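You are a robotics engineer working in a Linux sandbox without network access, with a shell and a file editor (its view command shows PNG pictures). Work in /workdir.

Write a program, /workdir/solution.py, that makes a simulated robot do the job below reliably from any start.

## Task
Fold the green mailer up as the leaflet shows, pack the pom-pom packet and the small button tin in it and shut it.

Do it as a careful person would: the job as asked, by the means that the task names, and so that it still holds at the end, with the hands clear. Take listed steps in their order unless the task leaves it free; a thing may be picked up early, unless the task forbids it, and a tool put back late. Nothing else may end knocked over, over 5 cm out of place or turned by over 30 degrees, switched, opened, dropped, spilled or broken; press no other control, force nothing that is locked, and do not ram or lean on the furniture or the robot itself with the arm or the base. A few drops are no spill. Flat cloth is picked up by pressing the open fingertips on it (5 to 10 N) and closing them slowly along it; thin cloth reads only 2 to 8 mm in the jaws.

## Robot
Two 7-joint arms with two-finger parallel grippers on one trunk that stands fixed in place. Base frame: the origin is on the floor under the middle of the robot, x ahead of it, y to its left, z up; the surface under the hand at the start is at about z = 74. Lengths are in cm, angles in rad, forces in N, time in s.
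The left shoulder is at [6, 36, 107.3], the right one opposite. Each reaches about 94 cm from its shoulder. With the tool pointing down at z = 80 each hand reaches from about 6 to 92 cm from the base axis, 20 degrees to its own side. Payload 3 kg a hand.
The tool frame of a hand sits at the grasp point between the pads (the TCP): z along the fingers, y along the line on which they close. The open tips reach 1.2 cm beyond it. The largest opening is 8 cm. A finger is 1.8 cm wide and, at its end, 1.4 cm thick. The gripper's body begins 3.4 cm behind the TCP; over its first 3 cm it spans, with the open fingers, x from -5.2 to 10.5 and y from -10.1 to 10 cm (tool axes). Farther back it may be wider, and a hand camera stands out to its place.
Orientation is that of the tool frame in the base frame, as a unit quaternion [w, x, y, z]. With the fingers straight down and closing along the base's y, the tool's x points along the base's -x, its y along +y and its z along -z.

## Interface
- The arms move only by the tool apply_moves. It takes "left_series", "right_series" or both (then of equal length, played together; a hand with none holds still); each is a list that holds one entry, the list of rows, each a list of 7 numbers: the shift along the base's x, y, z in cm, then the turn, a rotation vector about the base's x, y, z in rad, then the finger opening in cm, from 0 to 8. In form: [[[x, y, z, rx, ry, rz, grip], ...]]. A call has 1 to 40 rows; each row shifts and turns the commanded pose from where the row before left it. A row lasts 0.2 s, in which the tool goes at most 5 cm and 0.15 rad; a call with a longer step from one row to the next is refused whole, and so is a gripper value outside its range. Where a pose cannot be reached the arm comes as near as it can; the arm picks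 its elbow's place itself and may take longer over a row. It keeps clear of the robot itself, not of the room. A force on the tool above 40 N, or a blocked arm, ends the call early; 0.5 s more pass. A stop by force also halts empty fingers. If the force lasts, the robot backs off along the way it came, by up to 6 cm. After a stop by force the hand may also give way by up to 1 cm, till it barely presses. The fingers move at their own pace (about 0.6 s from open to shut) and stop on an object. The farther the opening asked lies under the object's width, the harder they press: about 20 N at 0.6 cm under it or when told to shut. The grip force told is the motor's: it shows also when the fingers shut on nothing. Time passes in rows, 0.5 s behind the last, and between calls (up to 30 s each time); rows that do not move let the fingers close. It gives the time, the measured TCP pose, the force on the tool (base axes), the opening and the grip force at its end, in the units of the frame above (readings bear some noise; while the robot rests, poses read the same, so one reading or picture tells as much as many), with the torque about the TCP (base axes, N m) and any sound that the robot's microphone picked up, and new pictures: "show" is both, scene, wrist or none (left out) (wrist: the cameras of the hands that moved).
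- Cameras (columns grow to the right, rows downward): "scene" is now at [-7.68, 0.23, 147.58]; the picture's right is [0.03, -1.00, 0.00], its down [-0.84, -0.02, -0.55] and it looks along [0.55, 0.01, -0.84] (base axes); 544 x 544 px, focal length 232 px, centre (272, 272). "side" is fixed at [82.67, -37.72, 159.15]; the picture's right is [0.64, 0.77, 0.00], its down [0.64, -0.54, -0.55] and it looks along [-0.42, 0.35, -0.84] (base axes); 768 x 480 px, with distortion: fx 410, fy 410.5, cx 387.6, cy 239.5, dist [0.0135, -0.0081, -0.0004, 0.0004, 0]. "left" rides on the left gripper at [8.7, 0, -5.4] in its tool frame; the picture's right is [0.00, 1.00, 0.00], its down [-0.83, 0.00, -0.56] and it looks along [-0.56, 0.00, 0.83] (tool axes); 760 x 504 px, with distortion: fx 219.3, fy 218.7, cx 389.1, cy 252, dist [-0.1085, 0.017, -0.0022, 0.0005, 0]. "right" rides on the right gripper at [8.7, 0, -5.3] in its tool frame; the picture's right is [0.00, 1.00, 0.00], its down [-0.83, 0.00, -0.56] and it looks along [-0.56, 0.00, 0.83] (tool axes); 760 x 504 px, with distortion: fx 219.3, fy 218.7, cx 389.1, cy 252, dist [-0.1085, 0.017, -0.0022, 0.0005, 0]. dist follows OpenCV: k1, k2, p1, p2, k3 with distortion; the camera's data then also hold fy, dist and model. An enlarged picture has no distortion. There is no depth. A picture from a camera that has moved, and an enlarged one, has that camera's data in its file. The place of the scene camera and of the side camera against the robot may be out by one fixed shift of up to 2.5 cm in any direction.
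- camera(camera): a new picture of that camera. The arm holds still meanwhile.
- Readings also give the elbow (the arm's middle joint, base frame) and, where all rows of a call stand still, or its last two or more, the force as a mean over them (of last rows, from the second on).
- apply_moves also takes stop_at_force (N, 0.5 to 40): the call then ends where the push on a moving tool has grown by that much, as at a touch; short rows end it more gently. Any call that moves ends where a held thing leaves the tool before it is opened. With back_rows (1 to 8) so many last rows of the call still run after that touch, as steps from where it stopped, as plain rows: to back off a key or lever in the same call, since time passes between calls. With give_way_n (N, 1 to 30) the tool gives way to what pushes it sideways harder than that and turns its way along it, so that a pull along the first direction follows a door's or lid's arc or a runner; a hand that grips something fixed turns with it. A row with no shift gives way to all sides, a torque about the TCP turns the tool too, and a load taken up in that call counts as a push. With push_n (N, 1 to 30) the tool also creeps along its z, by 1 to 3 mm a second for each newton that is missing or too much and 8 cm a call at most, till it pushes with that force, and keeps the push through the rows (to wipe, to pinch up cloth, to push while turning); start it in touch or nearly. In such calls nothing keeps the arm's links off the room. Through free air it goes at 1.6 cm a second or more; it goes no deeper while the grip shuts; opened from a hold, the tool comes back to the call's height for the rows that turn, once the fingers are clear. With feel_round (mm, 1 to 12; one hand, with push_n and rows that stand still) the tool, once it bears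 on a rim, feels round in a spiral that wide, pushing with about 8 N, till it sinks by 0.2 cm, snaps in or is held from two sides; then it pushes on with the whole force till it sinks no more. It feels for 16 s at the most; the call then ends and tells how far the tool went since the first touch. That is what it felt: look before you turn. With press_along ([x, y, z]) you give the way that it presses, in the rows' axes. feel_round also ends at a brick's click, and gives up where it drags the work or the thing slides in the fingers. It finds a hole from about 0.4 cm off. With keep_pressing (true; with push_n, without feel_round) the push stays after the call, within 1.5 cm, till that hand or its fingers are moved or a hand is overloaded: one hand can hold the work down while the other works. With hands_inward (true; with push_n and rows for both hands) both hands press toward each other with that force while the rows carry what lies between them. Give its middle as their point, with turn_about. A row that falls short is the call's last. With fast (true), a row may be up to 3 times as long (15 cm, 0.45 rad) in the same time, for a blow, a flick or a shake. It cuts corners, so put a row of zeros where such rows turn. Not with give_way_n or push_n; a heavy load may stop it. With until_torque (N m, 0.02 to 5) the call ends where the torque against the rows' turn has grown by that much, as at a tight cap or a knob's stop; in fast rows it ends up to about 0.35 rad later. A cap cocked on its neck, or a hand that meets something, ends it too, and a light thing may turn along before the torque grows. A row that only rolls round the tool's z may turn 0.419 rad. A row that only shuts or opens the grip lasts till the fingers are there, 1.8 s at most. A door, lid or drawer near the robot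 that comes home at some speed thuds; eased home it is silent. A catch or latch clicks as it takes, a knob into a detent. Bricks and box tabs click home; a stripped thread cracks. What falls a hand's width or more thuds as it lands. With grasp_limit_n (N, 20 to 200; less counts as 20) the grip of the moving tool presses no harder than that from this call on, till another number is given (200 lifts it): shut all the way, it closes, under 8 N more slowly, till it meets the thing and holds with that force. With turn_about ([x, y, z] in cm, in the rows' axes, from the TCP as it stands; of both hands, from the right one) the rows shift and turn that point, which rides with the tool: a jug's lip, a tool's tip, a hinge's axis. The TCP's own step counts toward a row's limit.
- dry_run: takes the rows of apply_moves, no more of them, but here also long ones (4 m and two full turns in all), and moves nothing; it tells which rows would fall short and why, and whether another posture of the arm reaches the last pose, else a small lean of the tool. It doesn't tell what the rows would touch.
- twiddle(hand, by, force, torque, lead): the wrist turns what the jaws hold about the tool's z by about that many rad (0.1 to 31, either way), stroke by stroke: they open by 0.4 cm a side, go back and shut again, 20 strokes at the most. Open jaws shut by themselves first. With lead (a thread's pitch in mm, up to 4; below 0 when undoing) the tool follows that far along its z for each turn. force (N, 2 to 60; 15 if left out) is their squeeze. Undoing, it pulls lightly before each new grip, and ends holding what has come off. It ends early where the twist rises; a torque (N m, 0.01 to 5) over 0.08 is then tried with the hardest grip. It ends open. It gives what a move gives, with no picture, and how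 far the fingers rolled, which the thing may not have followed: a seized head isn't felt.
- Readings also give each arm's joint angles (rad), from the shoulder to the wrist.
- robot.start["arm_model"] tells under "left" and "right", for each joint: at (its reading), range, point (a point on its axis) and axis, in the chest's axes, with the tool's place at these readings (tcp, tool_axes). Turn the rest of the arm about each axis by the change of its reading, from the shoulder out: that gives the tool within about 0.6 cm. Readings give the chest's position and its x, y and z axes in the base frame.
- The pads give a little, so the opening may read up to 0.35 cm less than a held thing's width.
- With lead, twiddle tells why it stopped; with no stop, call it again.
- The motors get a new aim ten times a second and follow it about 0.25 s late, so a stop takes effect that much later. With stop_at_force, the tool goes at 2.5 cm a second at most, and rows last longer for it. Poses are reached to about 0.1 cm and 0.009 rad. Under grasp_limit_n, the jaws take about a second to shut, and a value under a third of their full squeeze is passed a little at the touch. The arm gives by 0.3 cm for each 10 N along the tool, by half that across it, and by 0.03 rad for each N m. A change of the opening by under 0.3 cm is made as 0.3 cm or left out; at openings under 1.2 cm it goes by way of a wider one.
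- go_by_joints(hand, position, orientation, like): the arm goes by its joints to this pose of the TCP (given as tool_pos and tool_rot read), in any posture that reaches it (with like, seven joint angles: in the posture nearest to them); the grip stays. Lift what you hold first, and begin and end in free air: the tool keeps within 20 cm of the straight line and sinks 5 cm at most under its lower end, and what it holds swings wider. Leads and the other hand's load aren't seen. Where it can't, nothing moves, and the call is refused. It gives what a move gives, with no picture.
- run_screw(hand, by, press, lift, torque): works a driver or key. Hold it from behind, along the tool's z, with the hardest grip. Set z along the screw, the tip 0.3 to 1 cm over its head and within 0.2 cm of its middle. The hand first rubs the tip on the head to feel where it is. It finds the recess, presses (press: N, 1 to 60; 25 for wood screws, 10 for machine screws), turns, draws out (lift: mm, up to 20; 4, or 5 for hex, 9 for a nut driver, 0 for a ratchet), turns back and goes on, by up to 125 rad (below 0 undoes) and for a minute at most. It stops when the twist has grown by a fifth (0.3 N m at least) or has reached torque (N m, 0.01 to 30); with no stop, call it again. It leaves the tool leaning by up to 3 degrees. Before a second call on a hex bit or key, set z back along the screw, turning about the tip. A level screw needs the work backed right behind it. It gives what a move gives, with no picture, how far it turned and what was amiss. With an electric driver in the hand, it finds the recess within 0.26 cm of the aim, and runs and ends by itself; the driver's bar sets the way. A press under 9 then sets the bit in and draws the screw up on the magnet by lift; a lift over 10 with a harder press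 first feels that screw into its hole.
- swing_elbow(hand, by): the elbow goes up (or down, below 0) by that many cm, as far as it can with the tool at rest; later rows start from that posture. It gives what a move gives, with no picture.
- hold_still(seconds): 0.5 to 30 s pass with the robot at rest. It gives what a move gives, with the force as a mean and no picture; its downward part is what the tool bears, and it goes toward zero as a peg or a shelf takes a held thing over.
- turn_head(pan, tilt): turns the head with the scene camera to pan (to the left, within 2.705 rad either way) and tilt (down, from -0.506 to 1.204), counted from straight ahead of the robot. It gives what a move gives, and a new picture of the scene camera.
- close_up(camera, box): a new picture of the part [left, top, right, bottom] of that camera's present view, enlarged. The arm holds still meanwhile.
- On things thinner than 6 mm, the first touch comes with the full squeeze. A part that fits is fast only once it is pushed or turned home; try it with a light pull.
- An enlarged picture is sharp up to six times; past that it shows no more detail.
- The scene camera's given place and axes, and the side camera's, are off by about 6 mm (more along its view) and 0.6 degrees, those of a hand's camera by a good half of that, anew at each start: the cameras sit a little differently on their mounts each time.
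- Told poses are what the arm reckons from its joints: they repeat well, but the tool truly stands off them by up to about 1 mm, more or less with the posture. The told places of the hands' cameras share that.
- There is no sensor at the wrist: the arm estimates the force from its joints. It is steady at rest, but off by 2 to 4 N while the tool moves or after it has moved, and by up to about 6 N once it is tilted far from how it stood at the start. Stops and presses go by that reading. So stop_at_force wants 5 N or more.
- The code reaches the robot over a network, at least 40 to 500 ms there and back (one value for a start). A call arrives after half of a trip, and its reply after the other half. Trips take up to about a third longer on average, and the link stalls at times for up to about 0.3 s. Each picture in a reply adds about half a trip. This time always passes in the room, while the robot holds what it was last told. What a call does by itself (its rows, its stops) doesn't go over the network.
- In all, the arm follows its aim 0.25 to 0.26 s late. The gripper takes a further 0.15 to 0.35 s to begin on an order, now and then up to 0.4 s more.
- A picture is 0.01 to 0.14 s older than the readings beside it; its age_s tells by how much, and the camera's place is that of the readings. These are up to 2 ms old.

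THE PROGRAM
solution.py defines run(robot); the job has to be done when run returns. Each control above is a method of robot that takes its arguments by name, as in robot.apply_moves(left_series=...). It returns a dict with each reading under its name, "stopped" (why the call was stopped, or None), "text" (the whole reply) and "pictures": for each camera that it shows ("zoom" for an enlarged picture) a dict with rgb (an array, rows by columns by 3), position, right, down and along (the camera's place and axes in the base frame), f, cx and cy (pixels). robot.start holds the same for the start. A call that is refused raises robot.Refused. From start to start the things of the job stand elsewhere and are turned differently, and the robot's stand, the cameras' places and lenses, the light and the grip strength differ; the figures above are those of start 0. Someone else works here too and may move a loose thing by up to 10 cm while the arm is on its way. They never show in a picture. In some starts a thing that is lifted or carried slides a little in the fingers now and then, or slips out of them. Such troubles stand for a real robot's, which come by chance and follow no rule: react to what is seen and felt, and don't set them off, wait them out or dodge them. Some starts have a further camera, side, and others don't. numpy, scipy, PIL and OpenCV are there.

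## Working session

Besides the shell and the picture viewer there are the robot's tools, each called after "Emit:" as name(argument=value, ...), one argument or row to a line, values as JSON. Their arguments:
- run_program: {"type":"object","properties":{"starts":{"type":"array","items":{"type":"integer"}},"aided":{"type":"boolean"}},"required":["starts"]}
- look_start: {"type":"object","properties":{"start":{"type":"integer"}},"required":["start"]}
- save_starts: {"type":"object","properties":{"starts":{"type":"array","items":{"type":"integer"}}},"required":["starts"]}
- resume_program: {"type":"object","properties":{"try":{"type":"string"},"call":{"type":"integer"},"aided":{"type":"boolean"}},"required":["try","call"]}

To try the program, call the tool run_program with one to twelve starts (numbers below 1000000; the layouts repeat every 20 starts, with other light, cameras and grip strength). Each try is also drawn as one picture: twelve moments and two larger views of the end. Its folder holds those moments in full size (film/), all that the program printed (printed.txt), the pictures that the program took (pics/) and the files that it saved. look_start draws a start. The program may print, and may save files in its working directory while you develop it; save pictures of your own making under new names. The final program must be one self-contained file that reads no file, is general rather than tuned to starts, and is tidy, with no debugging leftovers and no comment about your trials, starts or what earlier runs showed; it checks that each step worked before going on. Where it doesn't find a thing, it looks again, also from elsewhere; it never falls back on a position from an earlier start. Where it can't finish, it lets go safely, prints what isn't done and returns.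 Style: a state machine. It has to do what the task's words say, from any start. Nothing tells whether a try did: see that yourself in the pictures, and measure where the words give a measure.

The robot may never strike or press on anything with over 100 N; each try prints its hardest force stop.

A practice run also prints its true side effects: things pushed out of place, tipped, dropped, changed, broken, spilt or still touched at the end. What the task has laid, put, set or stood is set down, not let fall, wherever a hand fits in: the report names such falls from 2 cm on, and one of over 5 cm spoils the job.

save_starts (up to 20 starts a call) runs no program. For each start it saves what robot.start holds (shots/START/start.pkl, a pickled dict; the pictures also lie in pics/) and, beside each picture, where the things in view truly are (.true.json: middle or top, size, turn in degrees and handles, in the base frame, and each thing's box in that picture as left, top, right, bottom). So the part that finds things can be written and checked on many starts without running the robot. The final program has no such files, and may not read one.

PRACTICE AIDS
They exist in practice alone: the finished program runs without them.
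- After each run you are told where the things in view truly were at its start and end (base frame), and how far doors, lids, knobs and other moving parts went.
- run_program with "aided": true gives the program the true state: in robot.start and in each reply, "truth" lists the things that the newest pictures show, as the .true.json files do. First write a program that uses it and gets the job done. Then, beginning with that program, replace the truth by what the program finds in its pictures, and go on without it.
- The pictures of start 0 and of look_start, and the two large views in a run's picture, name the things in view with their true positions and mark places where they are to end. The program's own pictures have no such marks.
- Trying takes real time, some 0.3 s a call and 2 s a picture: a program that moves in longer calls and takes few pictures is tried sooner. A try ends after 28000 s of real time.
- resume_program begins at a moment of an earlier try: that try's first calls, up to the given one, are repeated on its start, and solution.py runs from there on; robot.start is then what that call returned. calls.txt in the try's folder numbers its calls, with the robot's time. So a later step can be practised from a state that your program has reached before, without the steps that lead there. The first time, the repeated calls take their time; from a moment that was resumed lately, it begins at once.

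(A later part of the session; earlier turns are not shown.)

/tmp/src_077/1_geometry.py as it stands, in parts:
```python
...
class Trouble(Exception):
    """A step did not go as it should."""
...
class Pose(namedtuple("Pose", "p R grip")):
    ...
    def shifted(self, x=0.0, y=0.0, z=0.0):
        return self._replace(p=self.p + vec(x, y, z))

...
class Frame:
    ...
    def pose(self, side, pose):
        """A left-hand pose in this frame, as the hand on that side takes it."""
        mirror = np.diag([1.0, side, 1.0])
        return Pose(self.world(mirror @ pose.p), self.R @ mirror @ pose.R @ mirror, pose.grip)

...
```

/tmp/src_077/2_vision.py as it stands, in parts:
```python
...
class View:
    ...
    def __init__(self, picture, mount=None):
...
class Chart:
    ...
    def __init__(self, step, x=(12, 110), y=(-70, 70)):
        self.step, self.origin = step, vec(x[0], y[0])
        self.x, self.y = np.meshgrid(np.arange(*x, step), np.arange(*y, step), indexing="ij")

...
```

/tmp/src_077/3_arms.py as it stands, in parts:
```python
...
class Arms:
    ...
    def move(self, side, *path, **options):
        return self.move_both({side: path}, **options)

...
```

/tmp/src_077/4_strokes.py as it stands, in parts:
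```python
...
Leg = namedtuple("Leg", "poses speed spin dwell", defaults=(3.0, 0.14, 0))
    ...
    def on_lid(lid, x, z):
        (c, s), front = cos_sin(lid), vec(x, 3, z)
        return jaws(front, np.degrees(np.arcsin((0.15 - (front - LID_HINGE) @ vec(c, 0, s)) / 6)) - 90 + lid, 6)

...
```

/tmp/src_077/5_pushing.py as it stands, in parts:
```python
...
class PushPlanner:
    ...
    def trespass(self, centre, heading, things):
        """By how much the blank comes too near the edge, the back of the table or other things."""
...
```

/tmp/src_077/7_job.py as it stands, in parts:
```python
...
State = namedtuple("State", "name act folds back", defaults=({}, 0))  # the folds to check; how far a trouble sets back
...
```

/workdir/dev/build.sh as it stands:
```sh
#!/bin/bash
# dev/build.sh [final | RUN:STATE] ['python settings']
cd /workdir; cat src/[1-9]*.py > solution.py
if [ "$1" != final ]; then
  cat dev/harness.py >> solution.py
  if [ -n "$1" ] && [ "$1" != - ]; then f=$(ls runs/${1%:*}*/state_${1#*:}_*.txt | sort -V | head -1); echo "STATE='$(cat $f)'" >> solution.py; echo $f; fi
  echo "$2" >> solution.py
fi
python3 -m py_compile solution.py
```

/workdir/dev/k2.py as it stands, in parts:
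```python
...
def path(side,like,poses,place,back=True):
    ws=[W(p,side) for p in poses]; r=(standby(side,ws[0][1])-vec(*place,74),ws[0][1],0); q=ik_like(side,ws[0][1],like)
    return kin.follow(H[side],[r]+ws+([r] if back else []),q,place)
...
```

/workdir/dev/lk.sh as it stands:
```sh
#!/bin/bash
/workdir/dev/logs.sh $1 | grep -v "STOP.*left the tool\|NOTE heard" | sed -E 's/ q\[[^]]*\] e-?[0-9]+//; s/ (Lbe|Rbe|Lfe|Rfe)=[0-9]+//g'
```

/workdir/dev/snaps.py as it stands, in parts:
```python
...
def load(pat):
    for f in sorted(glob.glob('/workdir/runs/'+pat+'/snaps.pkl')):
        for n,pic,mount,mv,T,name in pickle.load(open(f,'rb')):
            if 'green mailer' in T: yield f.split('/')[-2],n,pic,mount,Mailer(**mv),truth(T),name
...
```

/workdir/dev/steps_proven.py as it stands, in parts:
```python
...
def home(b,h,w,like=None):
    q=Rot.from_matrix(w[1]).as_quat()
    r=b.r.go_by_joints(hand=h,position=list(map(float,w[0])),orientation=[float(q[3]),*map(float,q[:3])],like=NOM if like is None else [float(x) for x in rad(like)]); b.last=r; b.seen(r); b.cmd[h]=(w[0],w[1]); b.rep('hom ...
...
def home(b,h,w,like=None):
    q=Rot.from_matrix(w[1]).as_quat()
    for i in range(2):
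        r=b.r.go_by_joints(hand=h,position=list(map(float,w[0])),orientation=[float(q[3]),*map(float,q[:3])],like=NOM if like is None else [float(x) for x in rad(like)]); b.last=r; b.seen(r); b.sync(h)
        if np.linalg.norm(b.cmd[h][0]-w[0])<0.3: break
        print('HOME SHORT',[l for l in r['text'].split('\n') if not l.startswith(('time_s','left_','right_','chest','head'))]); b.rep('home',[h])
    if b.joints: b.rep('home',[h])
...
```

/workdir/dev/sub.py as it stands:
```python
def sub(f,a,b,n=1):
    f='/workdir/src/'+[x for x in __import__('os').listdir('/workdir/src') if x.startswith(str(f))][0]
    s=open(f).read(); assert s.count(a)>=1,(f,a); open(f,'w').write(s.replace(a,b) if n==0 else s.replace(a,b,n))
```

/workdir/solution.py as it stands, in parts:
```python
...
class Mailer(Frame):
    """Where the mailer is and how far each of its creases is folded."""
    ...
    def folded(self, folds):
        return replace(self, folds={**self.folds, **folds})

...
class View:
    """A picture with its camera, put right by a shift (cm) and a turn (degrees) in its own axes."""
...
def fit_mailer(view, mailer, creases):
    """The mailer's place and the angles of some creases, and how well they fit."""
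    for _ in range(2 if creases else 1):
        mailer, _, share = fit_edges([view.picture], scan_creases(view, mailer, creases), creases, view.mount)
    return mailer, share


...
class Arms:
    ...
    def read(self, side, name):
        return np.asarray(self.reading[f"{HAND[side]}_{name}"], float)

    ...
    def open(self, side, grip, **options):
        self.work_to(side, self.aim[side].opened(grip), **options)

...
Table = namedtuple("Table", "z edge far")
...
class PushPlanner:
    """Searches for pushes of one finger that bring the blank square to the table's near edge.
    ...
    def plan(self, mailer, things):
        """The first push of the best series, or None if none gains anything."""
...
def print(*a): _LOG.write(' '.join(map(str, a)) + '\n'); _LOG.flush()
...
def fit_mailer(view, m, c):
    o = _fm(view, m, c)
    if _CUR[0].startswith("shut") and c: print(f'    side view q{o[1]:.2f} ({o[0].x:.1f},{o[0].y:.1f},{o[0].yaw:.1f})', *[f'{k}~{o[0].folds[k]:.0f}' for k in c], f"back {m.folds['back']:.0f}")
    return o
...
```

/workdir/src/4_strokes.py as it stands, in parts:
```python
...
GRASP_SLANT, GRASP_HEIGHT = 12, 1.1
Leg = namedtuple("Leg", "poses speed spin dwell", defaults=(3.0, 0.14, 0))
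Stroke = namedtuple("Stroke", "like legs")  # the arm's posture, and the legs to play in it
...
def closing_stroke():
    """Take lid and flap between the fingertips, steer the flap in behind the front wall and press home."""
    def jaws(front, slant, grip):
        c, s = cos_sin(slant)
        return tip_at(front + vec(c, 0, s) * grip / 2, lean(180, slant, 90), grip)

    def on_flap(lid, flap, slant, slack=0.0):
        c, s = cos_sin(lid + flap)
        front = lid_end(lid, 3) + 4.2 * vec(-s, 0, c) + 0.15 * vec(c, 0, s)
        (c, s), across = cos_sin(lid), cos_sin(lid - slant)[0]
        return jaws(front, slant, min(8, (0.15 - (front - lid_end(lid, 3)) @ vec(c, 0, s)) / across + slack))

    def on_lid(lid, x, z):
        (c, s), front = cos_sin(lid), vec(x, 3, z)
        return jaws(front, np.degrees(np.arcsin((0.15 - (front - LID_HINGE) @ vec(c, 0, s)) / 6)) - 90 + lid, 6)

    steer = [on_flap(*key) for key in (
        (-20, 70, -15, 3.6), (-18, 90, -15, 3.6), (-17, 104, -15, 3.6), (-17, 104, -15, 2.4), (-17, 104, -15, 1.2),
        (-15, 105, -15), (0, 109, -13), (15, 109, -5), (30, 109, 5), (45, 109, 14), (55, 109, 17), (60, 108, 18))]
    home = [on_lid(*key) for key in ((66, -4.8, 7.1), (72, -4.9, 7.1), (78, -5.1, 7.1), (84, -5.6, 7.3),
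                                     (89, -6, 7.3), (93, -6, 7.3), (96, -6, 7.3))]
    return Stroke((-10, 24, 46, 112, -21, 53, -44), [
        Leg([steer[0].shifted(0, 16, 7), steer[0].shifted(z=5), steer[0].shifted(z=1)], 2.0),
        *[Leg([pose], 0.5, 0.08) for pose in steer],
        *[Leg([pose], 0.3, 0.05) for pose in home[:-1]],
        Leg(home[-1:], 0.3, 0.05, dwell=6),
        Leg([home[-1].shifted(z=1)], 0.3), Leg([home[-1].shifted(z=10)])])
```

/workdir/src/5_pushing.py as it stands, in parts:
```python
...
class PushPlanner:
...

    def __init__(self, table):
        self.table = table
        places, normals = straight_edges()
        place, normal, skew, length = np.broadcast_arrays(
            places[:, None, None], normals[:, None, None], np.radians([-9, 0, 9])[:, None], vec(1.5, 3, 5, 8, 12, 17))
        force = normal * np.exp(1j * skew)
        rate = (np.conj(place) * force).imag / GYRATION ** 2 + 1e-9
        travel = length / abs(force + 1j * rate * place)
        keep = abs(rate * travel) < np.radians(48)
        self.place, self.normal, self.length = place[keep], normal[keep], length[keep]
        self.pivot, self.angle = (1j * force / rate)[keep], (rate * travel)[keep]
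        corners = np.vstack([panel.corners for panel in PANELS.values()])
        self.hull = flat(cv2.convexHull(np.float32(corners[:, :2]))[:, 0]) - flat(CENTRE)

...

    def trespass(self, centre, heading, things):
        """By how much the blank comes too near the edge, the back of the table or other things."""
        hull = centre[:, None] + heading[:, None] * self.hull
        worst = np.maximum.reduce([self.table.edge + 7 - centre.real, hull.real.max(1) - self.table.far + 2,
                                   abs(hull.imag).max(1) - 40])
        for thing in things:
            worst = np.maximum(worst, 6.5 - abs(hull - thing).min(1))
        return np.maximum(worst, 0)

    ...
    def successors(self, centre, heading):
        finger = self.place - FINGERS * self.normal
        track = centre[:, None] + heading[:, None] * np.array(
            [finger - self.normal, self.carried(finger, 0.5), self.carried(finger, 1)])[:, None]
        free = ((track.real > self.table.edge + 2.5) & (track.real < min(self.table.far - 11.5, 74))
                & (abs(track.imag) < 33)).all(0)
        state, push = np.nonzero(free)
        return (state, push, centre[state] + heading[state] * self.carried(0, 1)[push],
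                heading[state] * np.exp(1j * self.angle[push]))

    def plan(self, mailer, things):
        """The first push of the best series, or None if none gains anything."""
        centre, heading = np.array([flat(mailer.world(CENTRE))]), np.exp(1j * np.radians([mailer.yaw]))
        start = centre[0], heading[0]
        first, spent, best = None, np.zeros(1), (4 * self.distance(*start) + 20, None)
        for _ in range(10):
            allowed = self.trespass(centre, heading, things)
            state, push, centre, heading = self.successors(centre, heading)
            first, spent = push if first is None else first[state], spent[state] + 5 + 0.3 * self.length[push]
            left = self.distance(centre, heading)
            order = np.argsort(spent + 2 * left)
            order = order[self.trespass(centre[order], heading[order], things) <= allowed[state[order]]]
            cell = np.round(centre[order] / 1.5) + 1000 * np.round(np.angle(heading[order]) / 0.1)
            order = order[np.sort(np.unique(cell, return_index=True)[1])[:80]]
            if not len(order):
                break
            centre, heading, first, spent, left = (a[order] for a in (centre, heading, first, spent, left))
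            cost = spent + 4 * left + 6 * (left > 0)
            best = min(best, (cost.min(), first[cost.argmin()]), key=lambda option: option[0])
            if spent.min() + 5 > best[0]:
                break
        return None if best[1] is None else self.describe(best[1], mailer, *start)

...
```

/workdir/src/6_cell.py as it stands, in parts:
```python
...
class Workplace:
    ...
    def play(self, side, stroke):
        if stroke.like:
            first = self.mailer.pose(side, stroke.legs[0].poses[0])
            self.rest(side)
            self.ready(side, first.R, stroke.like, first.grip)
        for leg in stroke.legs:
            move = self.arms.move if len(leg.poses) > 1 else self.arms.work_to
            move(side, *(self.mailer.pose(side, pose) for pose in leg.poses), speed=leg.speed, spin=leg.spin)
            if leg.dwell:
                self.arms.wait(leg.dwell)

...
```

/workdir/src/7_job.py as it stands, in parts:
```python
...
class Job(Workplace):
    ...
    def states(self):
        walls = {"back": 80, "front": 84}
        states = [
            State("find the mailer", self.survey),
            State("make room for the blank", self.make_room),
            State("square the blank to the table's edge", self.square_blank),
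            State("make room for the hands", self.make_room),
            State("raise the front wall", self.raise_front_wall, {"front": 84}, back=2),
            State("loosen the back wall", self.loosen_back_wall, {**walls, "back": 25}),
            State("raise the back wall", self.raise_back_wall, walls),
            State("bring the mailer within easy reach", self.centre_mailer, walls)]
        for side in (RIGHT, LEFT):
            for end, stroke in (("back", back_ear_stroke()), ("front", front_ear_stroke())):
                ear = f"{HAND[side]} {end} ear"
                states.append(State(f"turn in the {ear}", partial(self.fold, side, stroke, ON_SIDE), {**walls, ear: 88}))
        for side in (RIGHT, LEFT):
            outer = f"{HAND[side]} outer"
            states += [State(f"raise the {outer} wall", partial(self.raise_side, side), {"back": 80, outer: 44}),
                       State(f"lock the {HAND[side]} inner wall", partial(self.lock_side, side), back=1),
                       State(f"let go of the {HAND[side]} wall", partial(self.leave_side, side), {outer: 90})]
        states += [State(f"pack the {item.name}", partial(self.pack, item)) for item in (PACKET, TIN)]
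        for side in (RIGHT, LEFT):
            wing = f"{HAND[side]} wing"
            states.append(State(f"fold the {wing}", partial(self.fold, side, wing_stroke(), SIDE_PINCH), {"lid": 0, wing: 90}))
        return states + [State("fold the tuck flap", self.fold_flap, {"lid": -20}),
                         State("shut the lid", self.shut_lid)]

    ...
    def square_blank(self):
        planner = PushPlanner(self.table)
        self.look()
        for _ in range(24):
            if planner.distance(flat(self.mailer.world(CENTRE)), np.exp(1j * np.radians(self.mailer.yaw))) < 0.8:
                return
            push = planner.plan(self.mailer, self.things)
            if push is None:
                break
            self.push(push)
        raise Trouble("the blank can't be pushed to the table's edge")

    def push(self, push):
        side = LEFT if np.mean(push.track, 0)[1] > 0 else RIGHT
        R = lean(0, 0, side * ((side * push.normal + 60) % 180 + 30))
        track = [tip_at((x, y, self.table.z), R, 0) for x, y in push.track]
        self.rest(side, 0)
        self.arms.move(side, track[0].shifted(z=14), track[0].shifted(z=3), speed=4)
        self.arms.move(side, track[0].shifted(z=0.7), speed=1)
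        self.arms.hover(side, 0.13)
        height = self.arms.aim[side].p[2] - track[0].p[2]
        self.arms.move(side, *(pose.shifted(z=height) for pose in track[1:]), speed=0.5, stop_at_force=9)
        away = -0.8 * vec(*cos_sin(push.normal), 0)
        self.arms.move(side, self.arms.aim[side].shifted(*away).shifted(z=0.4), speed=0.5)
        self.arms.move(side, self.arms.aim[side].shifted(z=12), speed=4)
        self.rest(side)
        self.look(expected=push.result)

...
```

```bash
cd /workdir; tail -22 runs/077_start59/log.txt | cut -c1-250; ls runs/077_start59 runs/077_start59/pics | tail -50; grep -h "shut the lid" runs/07[3-7]*/log.txt | cut -c1-120
```

```text
  #388 STOP stopped in row 2 (left hand): the held thing left the tool; the commanded pose is now the measured one
  #396 NOTE heard: click, click
16 [376] lock the left inner wall t=821 F26 e32 m22l4 (52.9,0.1,1.0) err(0.2,0.0,0.0) back=89 front=90 Lbe=90 Rbe=90 Lfe=90 Rfe=90 Lo=90 Ro=90 Lt=90 Rt=82 Li=91 Ri=97 
17 [400] let go of the left wall t=832 F2 e34 m26l4 (53.0,-0.0,1.0) err(0.3,-0.1,0.0) back=89 front=90 Lbe=90 Rbe=90 Lfe=90 Rfe=90 Lo=90 Ro=90 Lt=90 Rt=82 Li=89 Ri=97 ~89 
   held: in box [-0.5   2.89] 0 [-0.63  2.91  1.2 ]
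18 [407] pack the pom-pom packet t=871 F3 e34 m26l4 (53.0,-0.0,1.0) err(0.3,-0.1,-0.0) back=89 front=90 Lbe=90 Rbe=90 Lfe=90 Rfe=90 Lo=90 Ro=90 Lt=90 Rt=82 Li=89 Ri=97 
   held: in box [-0.14 -3.33] -67 [-0.54 -3.2   1.2 ]
19 [434] pack the button tin t=906 F3 e37 m26l4 (53.0,0.0,1.0) err(0.4,0.2,-0.0) back=89 front=90 Lbe=90 Rbe=90 Lfe=90 Rfe=90 Lo=90 Ro=90 Lt=90 Rt=82 Li=89 Ri=97 
20 [461] fold the right wing t=951 F3 e34 m24l4 (52.8,-0.0,1.2) err(0.3,-0.0,0.2) back=89 front=90 Lbe=90 Lfe=90 Rfe=90 Lo=90 Lt=90 Rt=82 Li=90 Ri=97 ~2 ~94 
21 [478] fold the left wing t=1003 F4 e35 m22r5 (52.8,-0.1,1.3) err(0.3,-0.1,0.3) Rw=94 back=89 front=90 Rbe=90 Lfe=90 Rfe=90 Ro=90 Lt=89 Rt=83 Li=90 Ri=98 ~1 ~93 
22 [498] fold the tuck flap t=1034 F4 e28 m26l4 (52.9,-0.1,2.0) err(0.4,-0.1,1.0) Rw=94 lid=-20 back=89 front=90 Rbe=90 Lfe=90 Rfe=90 Ro=90 Lt=89 Rt=83 Li=90 Ri=98 ~-18 
  #546 STOP stopped in row 2 (left hand): the force on the tool passed its limit at 40 N (the readings are from after the 
  !! Trouble stopped in row 2 (left hand): the force on the tool passed its limit at 40 N (the readings are from after the stop); the play:1054 work_to:563 move:557 move_both:544
23 [510] shut the lid t=1095 F26 e36 m25r4 (52.9,-0.1,2.0) err(0.7,-0.2,-1.0) Lw=94 Rw=94 flap=88 lid=91 back=91 front=89 Rbe=90 Rfe=90 Ro=90 Lt=89 Rt=83 Li=90 Ri=96 
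Trying to shut the lid: stopped in row 2 (left hand): the force on the tool passed its limit at 40 N (the readings are from after the stop); the commanded pose is now the measured one
    #557 look (52.9,-0.1,2.0) err(0.1,-0.3,1.0) q0.00 n0
Trying to shut the lid: the mailer isn't seen as it should look
    #562 look (52.9,-0.1,2.0) err(0.1,-0.3,1.0) q0.00 n0
Trying to shut the lid: the mailer isn't seen as it should look
    #567 look (52.9,-0.1,2.0) err(0.1,-0.3,1.0) q0.00 n0
Trying to shut the lid: the mailer isn't seen as it should look
Not done: shut the lid
463_left.json
463_left.png
466_left.json
466_left.png
475_left.json
475_left.png
483_left.json
483_left.png
486_zoom.json
486_zoom.png
487_zoom.json
487_zoom.png
491_right.json
491_right.png
494_right.json
494_right.png
502_right.json
502_right.png
511_right.json
511_right.png
517_zoom.json
517_zoom.png
531_zoom.json
531_zoom.png
538_zoom.json
538_zoom.png
552_zoom.json
552_zoom.png
564_zoom.json
564_zoom.png
572_zoom.json
572_zoom.png
611_zoom.json
611_zoom.png
612_zoom.json
612_zoom.png
613_zoom.json
613_zoom.png
616_zoom.json
616_zoom.png
617_zoom.json
617_zoom.png
618_zoom.json
618_zoom.png
621_zoom.json
621_zoom.png
622_zoom.json
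622_zoom.png
623_zoom.json
623_zoom.png
21 [479] shut the lid t=1022 F14 e36 m25r4 (52.6,0.1,2.9) err(0.3,-0.3,-0.1) Lw=92 Rw=94 back=91 front=89 Lbe=90 Rbe=90 
21 [490] shut the lid t=1072 F16 e36 m24r4 (52.6,-0.3,1.6) err(0.1,-0.3,-0.4) Lw=92 Rw=92 back=91 front=89 Lbe=90 Rbe=90
21 [531] shut the lid t=1078 F16 e36 m25r4 (53.3,0.0,0.0) err(0.6,-0.3,-1.0) Lw=93 Rw=92 back=91 front=89 Lbe=90 Rbe=90 
Not done: lock the left inner wall; pack the pom-pom packet; pack the button tin; fold the right wing; fold the left win
21 [463] shut the lid t=1054 F19 e36 m25r4 (52.8,0.8,1.6) err(0.3,-0.1,-0.4) Lw=94 Rw=93 back=91 front=89 Lbe=90 Rbe=90 
Not done: lock the right inner wall; raise the left outer wall; lock the left inner wall; pack the pom-pom packet; pack 
21 [463] shut the lid t=1042 F16 e36 m25r4 (52.8,0.8,1.6) err(0.1,-0.1,0.6) Lw=94 Rw=93 back=89 front=90 Lbe=90 Rbe=90 L
Trying to shut the lid: the lid hasn't stayed shut
21 [508] shut the lid t=1114 F18 e36 m26l4 (52.8,0.9,1.1) err(0.0,0.0,0.1) Lw=94 Rw=93 back=90 front=89 Lbe=90 Rbe=90 Lf
Trying to shut the lid: test
21 [550] shut the lid t=1197 F18 e36 m26l4 (52.9,1.0,1.1) err(0.1,-0.0,0.1) Lw=94 Rw=93 back=91 front=89 Lbe=90 Rbe=90 L
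21 [463] shut the lid t=985 F14 e37 m24r4 (52.8,-0.8,2.7) err(0.3,-0.4,-0.3) Lw=91 Rw=92 back=91 front=89 Lbe=90 Rbe=90 
21 [499] shut the lid t=1028 F19 e36 m26l4 (52.6,1.8,2.6) err(0.2,0.3,0.6) Lw=92 Rw=93 back=91 front=89 Lbe=90 Rbe=90 Lf
Trying to shut the lid: the lid hasn't stayed shut
21 [549] shut the lid t=1101 F17 e36 m26l4 (52.6,1.8,2.6) err(0.1,0.3,0.6) Lw=92 Rw=93 back=91 front=89 Lbe=90 Rbe=90 Lf
Trying to shut the lid: the lid hasn't stayed shut
21 [592] shut the lid t=1172 F17 e36 m26l4 (52.6,1.8,2.6) err(0.1,0.3,0.6) Lw=92 Rw=92 back=91 front=89 Lbe=90 Rbe=90 Lf
Trying to shut the lid: the lid hasn't stayed shut
21 [636] shut the lid t=1244 F16 e36 m26l4 (52.7,1.8,2.6) err(0.2,0.3,0.6) Lw=92 Rw=92 back=91 front=89 Lbe=90 Rbe=90 Lf
21 [468] shut the lid t=1190 F17 e36 m25r4 (52.5,0.9,3.0) err(0.1,0.1,0.0) Lw=93 Rw=92 back=91 front=89 Lbe=90 Rbe=90 Lf
Trying to shut the lid: the lid hasn't stayed shut
21 [517] shut the lid t=1281 F16 e36 m26l4 (52.6,1.0,3.6) err(0.2,0.1,0.6) Lw=93 Rw=92 back=91 front=89 Lbe=90 Rbe=90 Lf
Not done: find the mailer; make room for the blank; square the blank to the table's edge; make room for the hands; raise
Not done: lock the right inner wall; raise the left outer wall; lock the left inner wall; pack the pom-pom packet; pack 
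Not done: fold the tuck flap; shut the lid
21 [475] shut the lid t=1000 F21 e36 m24r4 (52.3,-0.1,4.3) err(0.1,-0.2,-0.7) Lw=92 Rw=92 back=91 front=89 Lbe=90 Rbe=90
Trying to shut the lid: the lid hasn't stayed shut
21 [525] shut the lid t=1072 F18 e36 m26l4 (52.3,-0.0,5.0) err(0.0,-0.1,0.0) Lw=92 Rw=92 back=91 front=89 Lbe=90 Rbe=90 
21 [476] shut the lid t=1046 F17 e36 m26l4 (53.0,1.4,-1.2) err(0.3,0.3,-0.2) Lw=92 Rw=93 back=91 front=89 Lbe=90 Lfe=90 
Trying to shut the lid: the lid hasn't stayed shut
21 [524] shut the lid t=1124 F16 e36 m26l4 (52.9,1.4,-1.3) err(0.2,0.4,-0.3) Lw=92 Rw=93 back=91 front=89 Lbe=90 Lfe=90 
Trying to shut the lid: the lid hasn't stayed shut
21 [568] shut the lid t=1204 F17 e36 m26l4 (52.9,1.3,-1.4) err(0.2,0.3,-0.4) Lw=92 Rw=93 back=91 front=89 Lbe=90 Lfe=90 
Trying to shut the lid: the lid hasn't stayed shut
21 [614] shut the lid t=1282 F17 e36 m26l4 (52.9,1.3,-1.4) err(0.2,0.3,-0.4) Lw=92 Rw=93 back=91 front=89 Lbe=90 Lfe=90 
Trying to shut the lid: the lid hasn't stayed shut
Not done: shut the lid
23 [451] shut the lid t=1062 F17 e36 m25r4 (53.1,-0.4,1.3) err(0.6,-0.5,0.3) Lw=94 Rw=94 back=91 front=89 Lbe=90 Rbe=90 
23 [489] shut the lid t=1026 F18 e36 m25r4 (52.8,0.5,3.7) err(0.3,-0.2,-0.3) Lw=93 Rw=92 back=91 front=89 Lbe=90 Rbe=90 
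23 [431] shut the lid t=899 F15 e36 m25r4 (52.8,0.3,0.1) err(0.1,-0.3,-0.9) Lw=92 Rw=91 back=91 front=89 Lbe=90 Rbe=90 L
23 [444] shut the lid t=963 F16 e36 m25r4 (52.4,0.8,2.5) err(0.1,0.1,0.5) Lw=93 Rw=92 back=91 front=89 Lbe=90 Rbe=90 Lfe
23 [477] shut the lid t=1094 F18 e36 m25r4 (52.7,1.0,1.8) err(0.3,0.2,-0.2) Lw=93 Rw=93 back=91 front=89 Lbe=90 Rbe=90 L
23 [520] shut the lid t=1114 F17 e36 m25r4 (52.7,0.3,2.0) err(0.2,0.0,0.0) Lw=92 Rw=92 back=91 front=89 Lbe=90 Lfe=90 Rf
Not done: square the blank to the table's edge; make room for the hands; raise the front wall; loosen the back wall; rai
23 [510] shut the lid t=1095 F26 e36 m25r4 (52.9,-0.1,2.0) err(0.7,-0.2,-1.0) Lw=94 Rw=94 flap=88 lid=91 back=91 front=8
Trying to shut the lid: stopped in row 2 (left hand): the force on the tool passed its limit at 40 N (the readings are f
Trying to shut the lid: the mailer isn't seen as it should look
Trying to shut the lid: the mailer isn't seen as it should look
Trying to shut the lid: the mailer isn't seen as it should look
Not done: shut the lid
```

```bash
cd /workdir; cat > /tmp/t58.py <<'E'
import sys; sys.path.insert(0,'/workdir')
exec(open('/workdir/solution.py').read().split('# ======================= dev')[0])
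T=Table(74.0,33.1,76.1)
P=PushPlanner(T)
m=Mailer(44.9,10.3,74,-21.2)
p=P.plan(m,[complex(60,35.6),complex(55,-35)])
print(np.round(p.track,1),p.normal,p.result)
E
python3 /tmp/t58.py; python3 - <<'E'
import json,glob
for f in glob.glob('/workdir/shots/18/pics/*scene*.true.json'):
    for t in json.load(open(f)) if isinstance(json.load(open(f)),list) else json.load(open(f)).get('things',[]):
        if 'mailer' not in t['name'] or t['name']=='green mailer': print(t['name'],t.get('centre') or t.get('top'),t.get('size'),t.get('yaw'))
E
```

```text
[[56.3 32.9]
 [55.8 31.8]
 [54.  30.8]
 [52.3 29.7]
 [50.6 28.6]
 [48.9 27.4]
 [47.3 26.1]
 [45.8 24.8]] -102.90799385099463 Mailer(x=np.float64(41.43618224920651), y=np.float64(1.0823010942221343), z=74, yaw=np.float64(-4.615987701989269), folds={})
green mailer [49.8, 8.2, 74.1] [18.6, 11.3, 0.3] -87.0
pom-pom packet [60.0, 35.6, 74.9] [8.5, 4.8, 1.9] -105.0
small button tin [48.8, -37.9, 74.9] [5.3, 5.3, 1.9] 73.0
end board [55.5, 55.3, 79.1] [1.2, 15.6, 7.2] -90.0
```

```bash
cd /workdir; cat dev/sub.py; cat > /tmp/e.py <<'E'
import sys; sys.path.insert(0,'/workdir/dev')
from sub import sub
sub(5,'''    def __init__(self, table):
        self.table = table
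''','''    def __init__(self, table, things):
        self.table, self.things = table, things
''')
sub(5,'def trespass(self, centre, heading, things):','def trespass(self, centre, heading):')
sub(5,'        for thing in things:\n            worst','        for thing in self.things:\n            worst')
sub(5,'''                & (abs(track.imag) < 33)).all(0)
''','''                & (abs(track.imag) < 33)).all(0)
        for thing in self.things:
            free &= abs(track - thing).min(0) > 7.5
''')
sub(5,'def plan(self, mailer, things):','def plan(self, mailer):')
sub(5,'self.trespass(centre, heading, things)','self.trespass(centre, heading)')
sub(5,'self.trespass(centre[order], heading[order], things)','self.trespass(centre[order], heading[order])')
sub(7,'planner = PushPlanner(self.table)','planner = PushPlanner(self.table, self.things)')
sub(7,'planner.plan(self.mailer, self.things)','planner.plan(self.mailer)')
sub(7,'''        self.arms.move(side, track[0].shifted(z=14), track[0].shifted(z=3), speed=4)
        self.arms.move(side, track[0].shifted(z=0.7), speed=1)
''','''        self.arms.move(side, track[0].shifted(z=14), track[0].shifted(z=3.5), speed=4)
        if self.arms.move(side, track[0].shifted(z=0.7), speed=0.5, stop_at_force=10):
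            raise Trouble("something lies under the finger")
''')
sub(7,'''State("square the blank to the table's edge", self.square_blank),''','''State("square the blank to the table's edge", self.square_blank, back=1),''')
E
python3 /tmp/e.py; dev/build.sh 077_start59:23 'VERBOSE=True'
```

```text
def sub(f,a,b,n=1):
    f='/workdir/src/'+[x for x in __import__('os').listdir('/workdir/src') if x.startswith(str(f))][0]
    s=open(f).read(); assert s.count(a)>=1,(f,a); open(f,'w').write(s.replace(a,b) if n==0 else s.replace(a,b,n))
runs/077_start59/state_23_510.txt
```

Emit:
resume_program(
  try="077_start59",
  call=510,
  aided=true,
)

```text
start 59: the program ran to its end; ended at 1122 s after 50 calls; force stops 0; side effects: none; picture: runs/078_start59/film.png
truly, at the start (base frame, cm): green mailer middle [63.3, 7.2, 74.1], turned 125.0 degrees; pom-pom packet middle [65.0, 31.4, 74.9], turned -134.0 degrees; green mailer inside top [63.0, 6.9, 74.3], turned 125.0 degrees; small button tin middle [57.2, -29.2, 74.9], turned 42.0 degrees; green mailer right inner wall middle [52.3, 23.2, 74.1], turned to 0.0 degrees (shut 90.0, open 0.0); green mailer right wall top middle [54.2, 20.3, 74.1], turned to 0.0 degrees (shut 90.0, open 0.0); green mailer right outer wall middle [56.2, 17.5, 74.1], turned to -0.0 degrees (shut 90.0, open 0.0); green mailer right front ear middle [63.9, 21.6, 74.1], turned to -0.0 degrees (shut 90.0, open 0.0); green mailer right back ear middle [49.7, 11.7, 74.1], turned to 0.0 degrees (shut 90.0, open 0.0); green mailer left lid wing middle [54.9, -11.4, 74.1], turned to 0.0 degrees (shut 90.0, open 0.0); green mailer left back ear middle [62.7, -7.2, 74.1], turned to 0.0 degrees (shut 90.0, open 0.0); end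 board middle [60.5, 45.3, 79.1], turned -90.0 degrees; green mailer front wall middle [70.5, 12.2, 74.1], turned to 0.0 degrees (shut 90.0, open 0.0); green mailer lid middle [49.0, -2.7, 74.1], turned to -0.0 degrees (shut 90.0, open 0.0); green mailer right lid wing middle [42.9, 5.9, 74.1], turned to 0.0 degrees (shut 90.0, open 0.0); green mailer back wall middle [56.1, 2.2, 74.1], turned to -0.0 degrees (shut 90.0, open 0.0)
truly, at the end (base frame, cm): green mailer middle [52.4, 0.2, 74.1], turned -87.0 degrees; pom-pom packet middle [51.9, 3.3, 75.2], turned -177.0 degrees; green mailer inside top [52.8, 0.2, 74.3], turned -87.0 degrees; small button tin middle [52.3, -2.8, 75.2], turned 44.0 degrees; green mailer left wall top middle [52.0, 9.2, 80.5], turned to 89.0 degrees (shut 90.0, open 0.0); green mailer right wall top middle [52.8, -8.8, 80.5], turned to 82.9 degrees (shut 90.0, open 0.0); green mailer left outer wall middle [52.0, 9.6, 77.3], turned to 89.6 degrees (shut 90.0, open 0.0); green mailer left front ear middle [48.8, 9.1, 77.2], turned to 89.5 degrees (shut 90.0, open 0.0); green mailer right front ear middle [49.6, -8.9, 77.2], turned to 89.5 degrees (shut 90.0, open 0.0); green mailer right outer wall middle [52.8, -9.1, 77.3], turned to 89.6 degrees (shut 90.0, open 0.0); green mailer left inner wall middle [52.0, 8.9, 77.4], turned to 90.4 degrees (shut 90.0, open 0.0); green mailer left lid wing middle [52.2, 8.3, 77.9], turned to 93.7 degrees (shut 90.0, open 0.0); green mailer right inner wall middle [52.8, -8.4, 77.4], turned to 96.4 degrees (shut 90.0, open 0.0); green mailer right lid wing middle [52.9, -7.8, 77.9], turned to 93.7 degrees (shut 90.0, open 0.0); green mailer left back ear middle [55.1, 9.4, 77.1], turned to 89.5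 degrees (shut 90.0, open 0.0); green mailer right back ear middle [55.9, -8.6, 77.1], turned to 89.5 degrees (shut 90.0, open 0.0)
truly, parts that move: green mailer right inner wall turns from 90 (shut) to 0 (open) degrees: 0 at the start, 0 to 110.9 on the way, 96.4 at the end; green mailer right wall top turns from 90 (shut) to 0 (open) degrees: 0 at the start, -0.1 to 99.2 on the way, 82.9 at the end; green mailer right outer wall turns from 90 (shut) to 0 (open) degrees: -0 at the start, -0.2 to 90.4 on the way, 89.6 at the end; green mailer right front ear turns from 90 (shut) to 0 (open) degrees: -0 at the start, -39.3 to 137.6 on the way, 89.5 at the end; green mailer right back ear turns from 90 (shut) to 0 (open) degrees: 0 at the start, -44.9 to 159.3 on the way, 89.5 at the end; green mailer left lid wing turns from 90 (shut) to 0 (open) degrees: 0 at the start, -2 to 160.4 on the way, 93.7 at the end; green mailer left back ear turns from 90 (shut) to 0 (open) degrees: 0 at the start, -44.9 to 156.2 on the way, 89.5 at the end; green mailer front wall turns from 90 (shut) to 0 (open) degrees: 0 at the start, 0 to 149.7 on the way, 89.3 at the end
```

```bash
cd /workdir; cut -c1-170 runs/078_start59/log.txt | tail -45
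```

```text
   #519 apply r [ 53.15 -10.2   82.29] F[-1  0 -2] g8.0 q[2,39,4,123,91,81,17] e-34  
   #520 hold_  
   #521 apply r [ 53.31 -10.15  81.63] F[-1 -4  7] g8.0 q[2,40,4,122,91,81,16] e-34  
   #522 apply r [ 53.24 -10.26  81.6 ] F[-1 -5 10] g8.0 q[2,40,4,122,91,81,16] e-34  
   #523 apply r [ 53.31 -10.43  81.55] F[-1 -4  9] g8.0 q[2,40,4,122,91,81,16] e-34  
   #524 apply r [ 53.29 -10.41  81.42] F[-2 -3  9] g8.0 q[2,40,4,122,91,81,16] e-34  
   #525 apply r [ 53.28 -10.51  81.43] F[ 0 -2 12] g8.0 q[2,40,4,122,91,81,16] e-34  
   #526 go_by l [44.34 26.86 98.5 ] F[ 2 -2  0] g3.97 q[-10,-12,21,142,8,63,-82] e33  
   #527 apply l [44.32 26.86 98.5 ] F[ 2 -2  0] g7.68 q[-9,-12,21,142,8,63,-82] e33  
   #528 apply l [63.22  3.27 94.71] F[ 1 -2  0] g7.68 q[8,36,24,85,-6,73,-54] e29  
   #529 apply l [63.24  3.27 93.71] F[ 2 -2  3] g7.68 q[8,37,24,85,-6,72,-54] e29  
   #530 apply l [62.15  3.24 92.51] F[ 3 -2  2] g8.0 q[8,36,24,89,-6,70,-54] e29  
   #531 apply l [61.71  3.2  91.5 ] F[ 0 -2  3] g8.0 q[8,36,24,90,-6,68,-54] e29  
   #532 apply l [61.11  3.18 91.72] F[ 2 -2  4] g6.73 q[8,35,24,92,-6,67,-54] e29  
   #533 apply l [60.58  3.16 91.81] F[ 3 -2  3] g5.43 q[8,34,24,93,-6,66,-53] e29  
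   #534 apply l [59.66  3.13 91.92] F[1 0 3] g4.26 q[8,33,25,96,-6,66,-53] e29  
   #535 apply l [56.93  2.99 90.98] F[ 3 -2  3] g4.24 q[7,29,26,104,-5,60,-52] e29  
   #536 apply l [54.48  2.91 89.87] F[ 0 -1  3] g4.56 q[9,23,25,115,-9,47,-48] e29  
   #537 apply l [52.42  2.89 88.39] F[ 3 -2  1] g4.62 q[13,19,22,125,-18,33,-38] e29  
   #538 apply l [50.92  2.81 86.48] F[ 0 -1  5] g4.86 q[21,18,13,131,-34,22,-22] e28  
   #539 apply l [50.52  2.75 84.89] F[-1 -2  7] g5.34 q[26,20,8,131,-44,18,-12] e27  
   #540 apply l [50.4   2.75 84.02] F[ 0 -1  6] g5.7 q[28,21,6,131,-47,17,-9] e26  
   #541 apply l [50.58  2.75 83.28] F[ 2 -4  5] g6.1 q[26,22,7,130,-45,17,-11] e26  
  #542 STOP stopped in row 3 (left hand): the held thing left the tool; the commanded pose is now the measured one
   #542 apply l [50.49  2.73 83.13] F[ 0 -2  3] g6.06 q[20,23,14,129,-34,21,-22] e27  
   #543 apply l [50.63  2.73 82.97] F[-2 -2  6] g6.06 q[19,24,15,129,-33,22,-23] e27  
   #544 apply l [50.56  2.74 82.78] F[-3 -3  7] g6.1 q[15,25,19,127,-27,26,-30] e28  
   #545 apply l [50.34  2.75 82.76] F[ 1 -2  8] g6.21 q[11,26,24,125,-20,31,-37] e29  
   #546 apply l [50.03  2.72 82.31] F[2 0 5] g6.0 q[8,28,26,123,-16,36,-41] e29  
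   #547 apply l [50.15  2.73 82.27] F[3 0 8] g6.0 q[6,30,28,120,-13,40,-44] e29  
   #548 apply l [50.27  2.71 82.36] F[ 0  1 16] g5.93 q[6,31,29,118,-11,43,-45] e30  
   #549 hold_  
   #550 apply l [50.05  2.79 82.68] F[ 1 -1 -1] g6.0 q[5,31,29,118,-10,45,-46] e30  
   #551 apply l [49.99  2.77 91.71] F[1 0 0] g6.0 q[2,20,34,117,-4,55,-49] e31  
   #552 go_by l [47.94 27.04 98.  ] F[ 2 -1  0] g6.0 q[0,-13,12,147,4,45,9] e34  
   #553 apply r [ 53.26 -10.47  82.38] F[ 0 -2 -3] g8.0 q[2,39,4,123,91,82,17] e-34  
   #554 apply r [ 53.48 -15.56  86.37] F[ 0  0 -2] g8.0 q[-1,33,2,126,86,85,20] e-36  
   #555 go_by r [ 48.05 -26.98  98.  ] F[ 0 -1 -1] g8.0 q[2,-12,10,147,3,44,9] e-34  
   #556 go_by r [ 47.97 -24.59  98.15] F[ 0 -2 -1] g8.0 q[-17,-14,30,147,24,46,-97] e-32  
   #557 apply r [ 53.21 -11.1   88.05] F[ 0 -1 -1] g8.0 q[-7,16,33,133,0,28,-67] e-34  
   #558 hold_  
    side view q0.99 (52.1,0.8,3.4) lid~99 back 88
   #560 go_by r [ 48.02 -26.98  98.  ] F[ 1 -1 -1] g8.0 q[0,-12,11,147,3,45,9] e-34  
23 [510] shut the lid t=1122 F16 e36 m25r4 (52.9,-0.1,2.0) err(0.5,-0.3,-1.0) Lw=94 Rw=94 back=91 front=89 Lbe=90 Rbe=90 Lfe=90 Rfe=90 Lo=90 Ro=90 Lt=89 Rt=83 Li=90 Ri=96
The mailer is folded, packed and shut.
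```

```bash
cd /workdir; cat > /tmp/t59.py <<'E'
import pickle,glob
exec(open('/workdir/solution.py').read().split('# ======================= dev')[0])
S=pickle.load(open('/workdir/runs/077_start59/snaps.pkl','rb'))
for n,pic,mount,m,T,cur in S[-3:]:
    M=Mailer(**m); v=View(pic,mount)
    for g in (M, M.folded({'lid':90,'flap':90})):
        f,q=fit_mailer(v,g,['lid','flap'])
        print(n,cur,round(q,2),round(f.x,1),round(f.y,1),round(f.yaw,1),{k:round(f.folds[k]) for k in('lid','flap')}, T.get('green mailer',{}).get('centre'))
E
python3 /tmp/t59.py
```

```text
557 shut the lid 0.99 53.0 0.1 1.0 {'lid': 97, 'flap': 85} [52.8, 0.2, 74.1]
557 shut the lid 0.98 52.9 0.1 1.2 {'lid': 98, 'flap': 90} [52.8, 0.2, 74.1]
562 shut the lid 0.99 53.0 0.1 1.0 {'lid': 97, 'flap': 85} [52.8, 0.2, 74.1]
562 shut the lid 0.99 52.9 0.1 1.0 {'lid': 98, 'flap': 90} [52.8, 0.2, 74.1]
567 shut the lid 0.99 52.9 0.1 0.9 {'lid': 97, 'flap': 85} [52.8, 0.2, 74.1]
567 shut the lid 0.98 52.9 0.1 1.1 {'lid': 98, 'flap': 90} [52.8, 0.2, 74.1]
```

```bash
cd /workdir; cat > /tmp/e.py <<'E'
import sys; sys.path.insert(0,'/workdir/dev')
from sub import sub
sub(4,'''Leg = namedtuple("Leg", "poses speed spin dwell", defaults=(3.0, 0.14, 0))''','''Leg = namedtuple("Leg", "poses speed spin dwell newtons", defaults=(3.0, 0.14, 0, None))  # so many newtons end it''')
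sub(4,'''    home = [on_lid(*key) for key in ((66, -4.8, 7.1), (72, -4.9, 7.1), (78, -5.1, 7.1), (84, -5.6, 7.3),
                                     (89, -6, 7.3), (93, -6, 7.3), (96, -6, 7.3))]
''','''    home = [on_lid(*key) for key in (
        (66, -4.8, 7.1), (72, -4.9, 7.1), (78, -5.1, 7.1), (84, -5.6, 7.3), (89, -6, 7.3), (96, -6, 7.3))]
''')
sub(4,'Leg(home[-1:], 0.3, 0.05, dwell=6),','Leg(home[-1:], 0.1, 0.02, dwell=6, newtons=12),')
sub(6,'''            move(side, *(self.mailer.pose(side, pose) for pose in leg.poses), speed=leg.speed, spin=leg.spin)
''','''            limit = {"stop_at_force": leg.newtons} if leg.newtons else {}
            move(side, *(self.mailer.pose(side, pose) for pose in leg.poses), speed=leg.speed, spin=leg.spin, **limit)
''')
sub(7,'State("shut the lid", self.shut_lid)]','State("shut the lid", self.shut_lid, {"lid": 90, "flap": 90})]')
E
python3 /tmp/e.py; dev/build.sh - ''; cat dev/brief.sh dev/logs.sh
```

```text
#!/bin/bash
# only stops, notes, troubles, the state lines that follow them, and the last line
n=${1:-$(ls /workdir/runs | tail -1 | cut -c1-3)}; for d in /workdir/runs/${n}_*; do echo "== $(basename $d)"; grep -v "left the tool\|heard: click\|   held\|^Trying" $d/log.txt | sed -E 's/out of reach, approached as far as the arm can/OOR/; s/ \(the readings are from after the stop\)//; s/; the commanded pose.*//; s/np.float64//g; s/([0-9]\.[0-9][0-9])[0-9]+/\1/g; s/stopped in row/row/; s/the force on the tool passed its limit at/LIMIT/; s/\(the readings.*//' | awk '/^[0-9]/{ if(flag) {print; last=""} else last=$0; flag=0; next} {print; flag=1} END{if(last) print last}' | cut -c1-200; done
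#!/bin/bash
n=${1:-$(ls /workdir/runs | tail -1 | cut -c1-3)}; for d in /workdir/runs/${n}_*; do echo "== $(basename $d)"; sed -E 's/out of reach, approached as far as the arm can/OOR/; s/ \(the readings are from after the stop\)//; s/; the commanded pose.*//; s/np.float64//g; s/([0-9]\.[0-9][0-9])[0-9]+/\1/g' $d/log.txt | cut -c1-220; done
```

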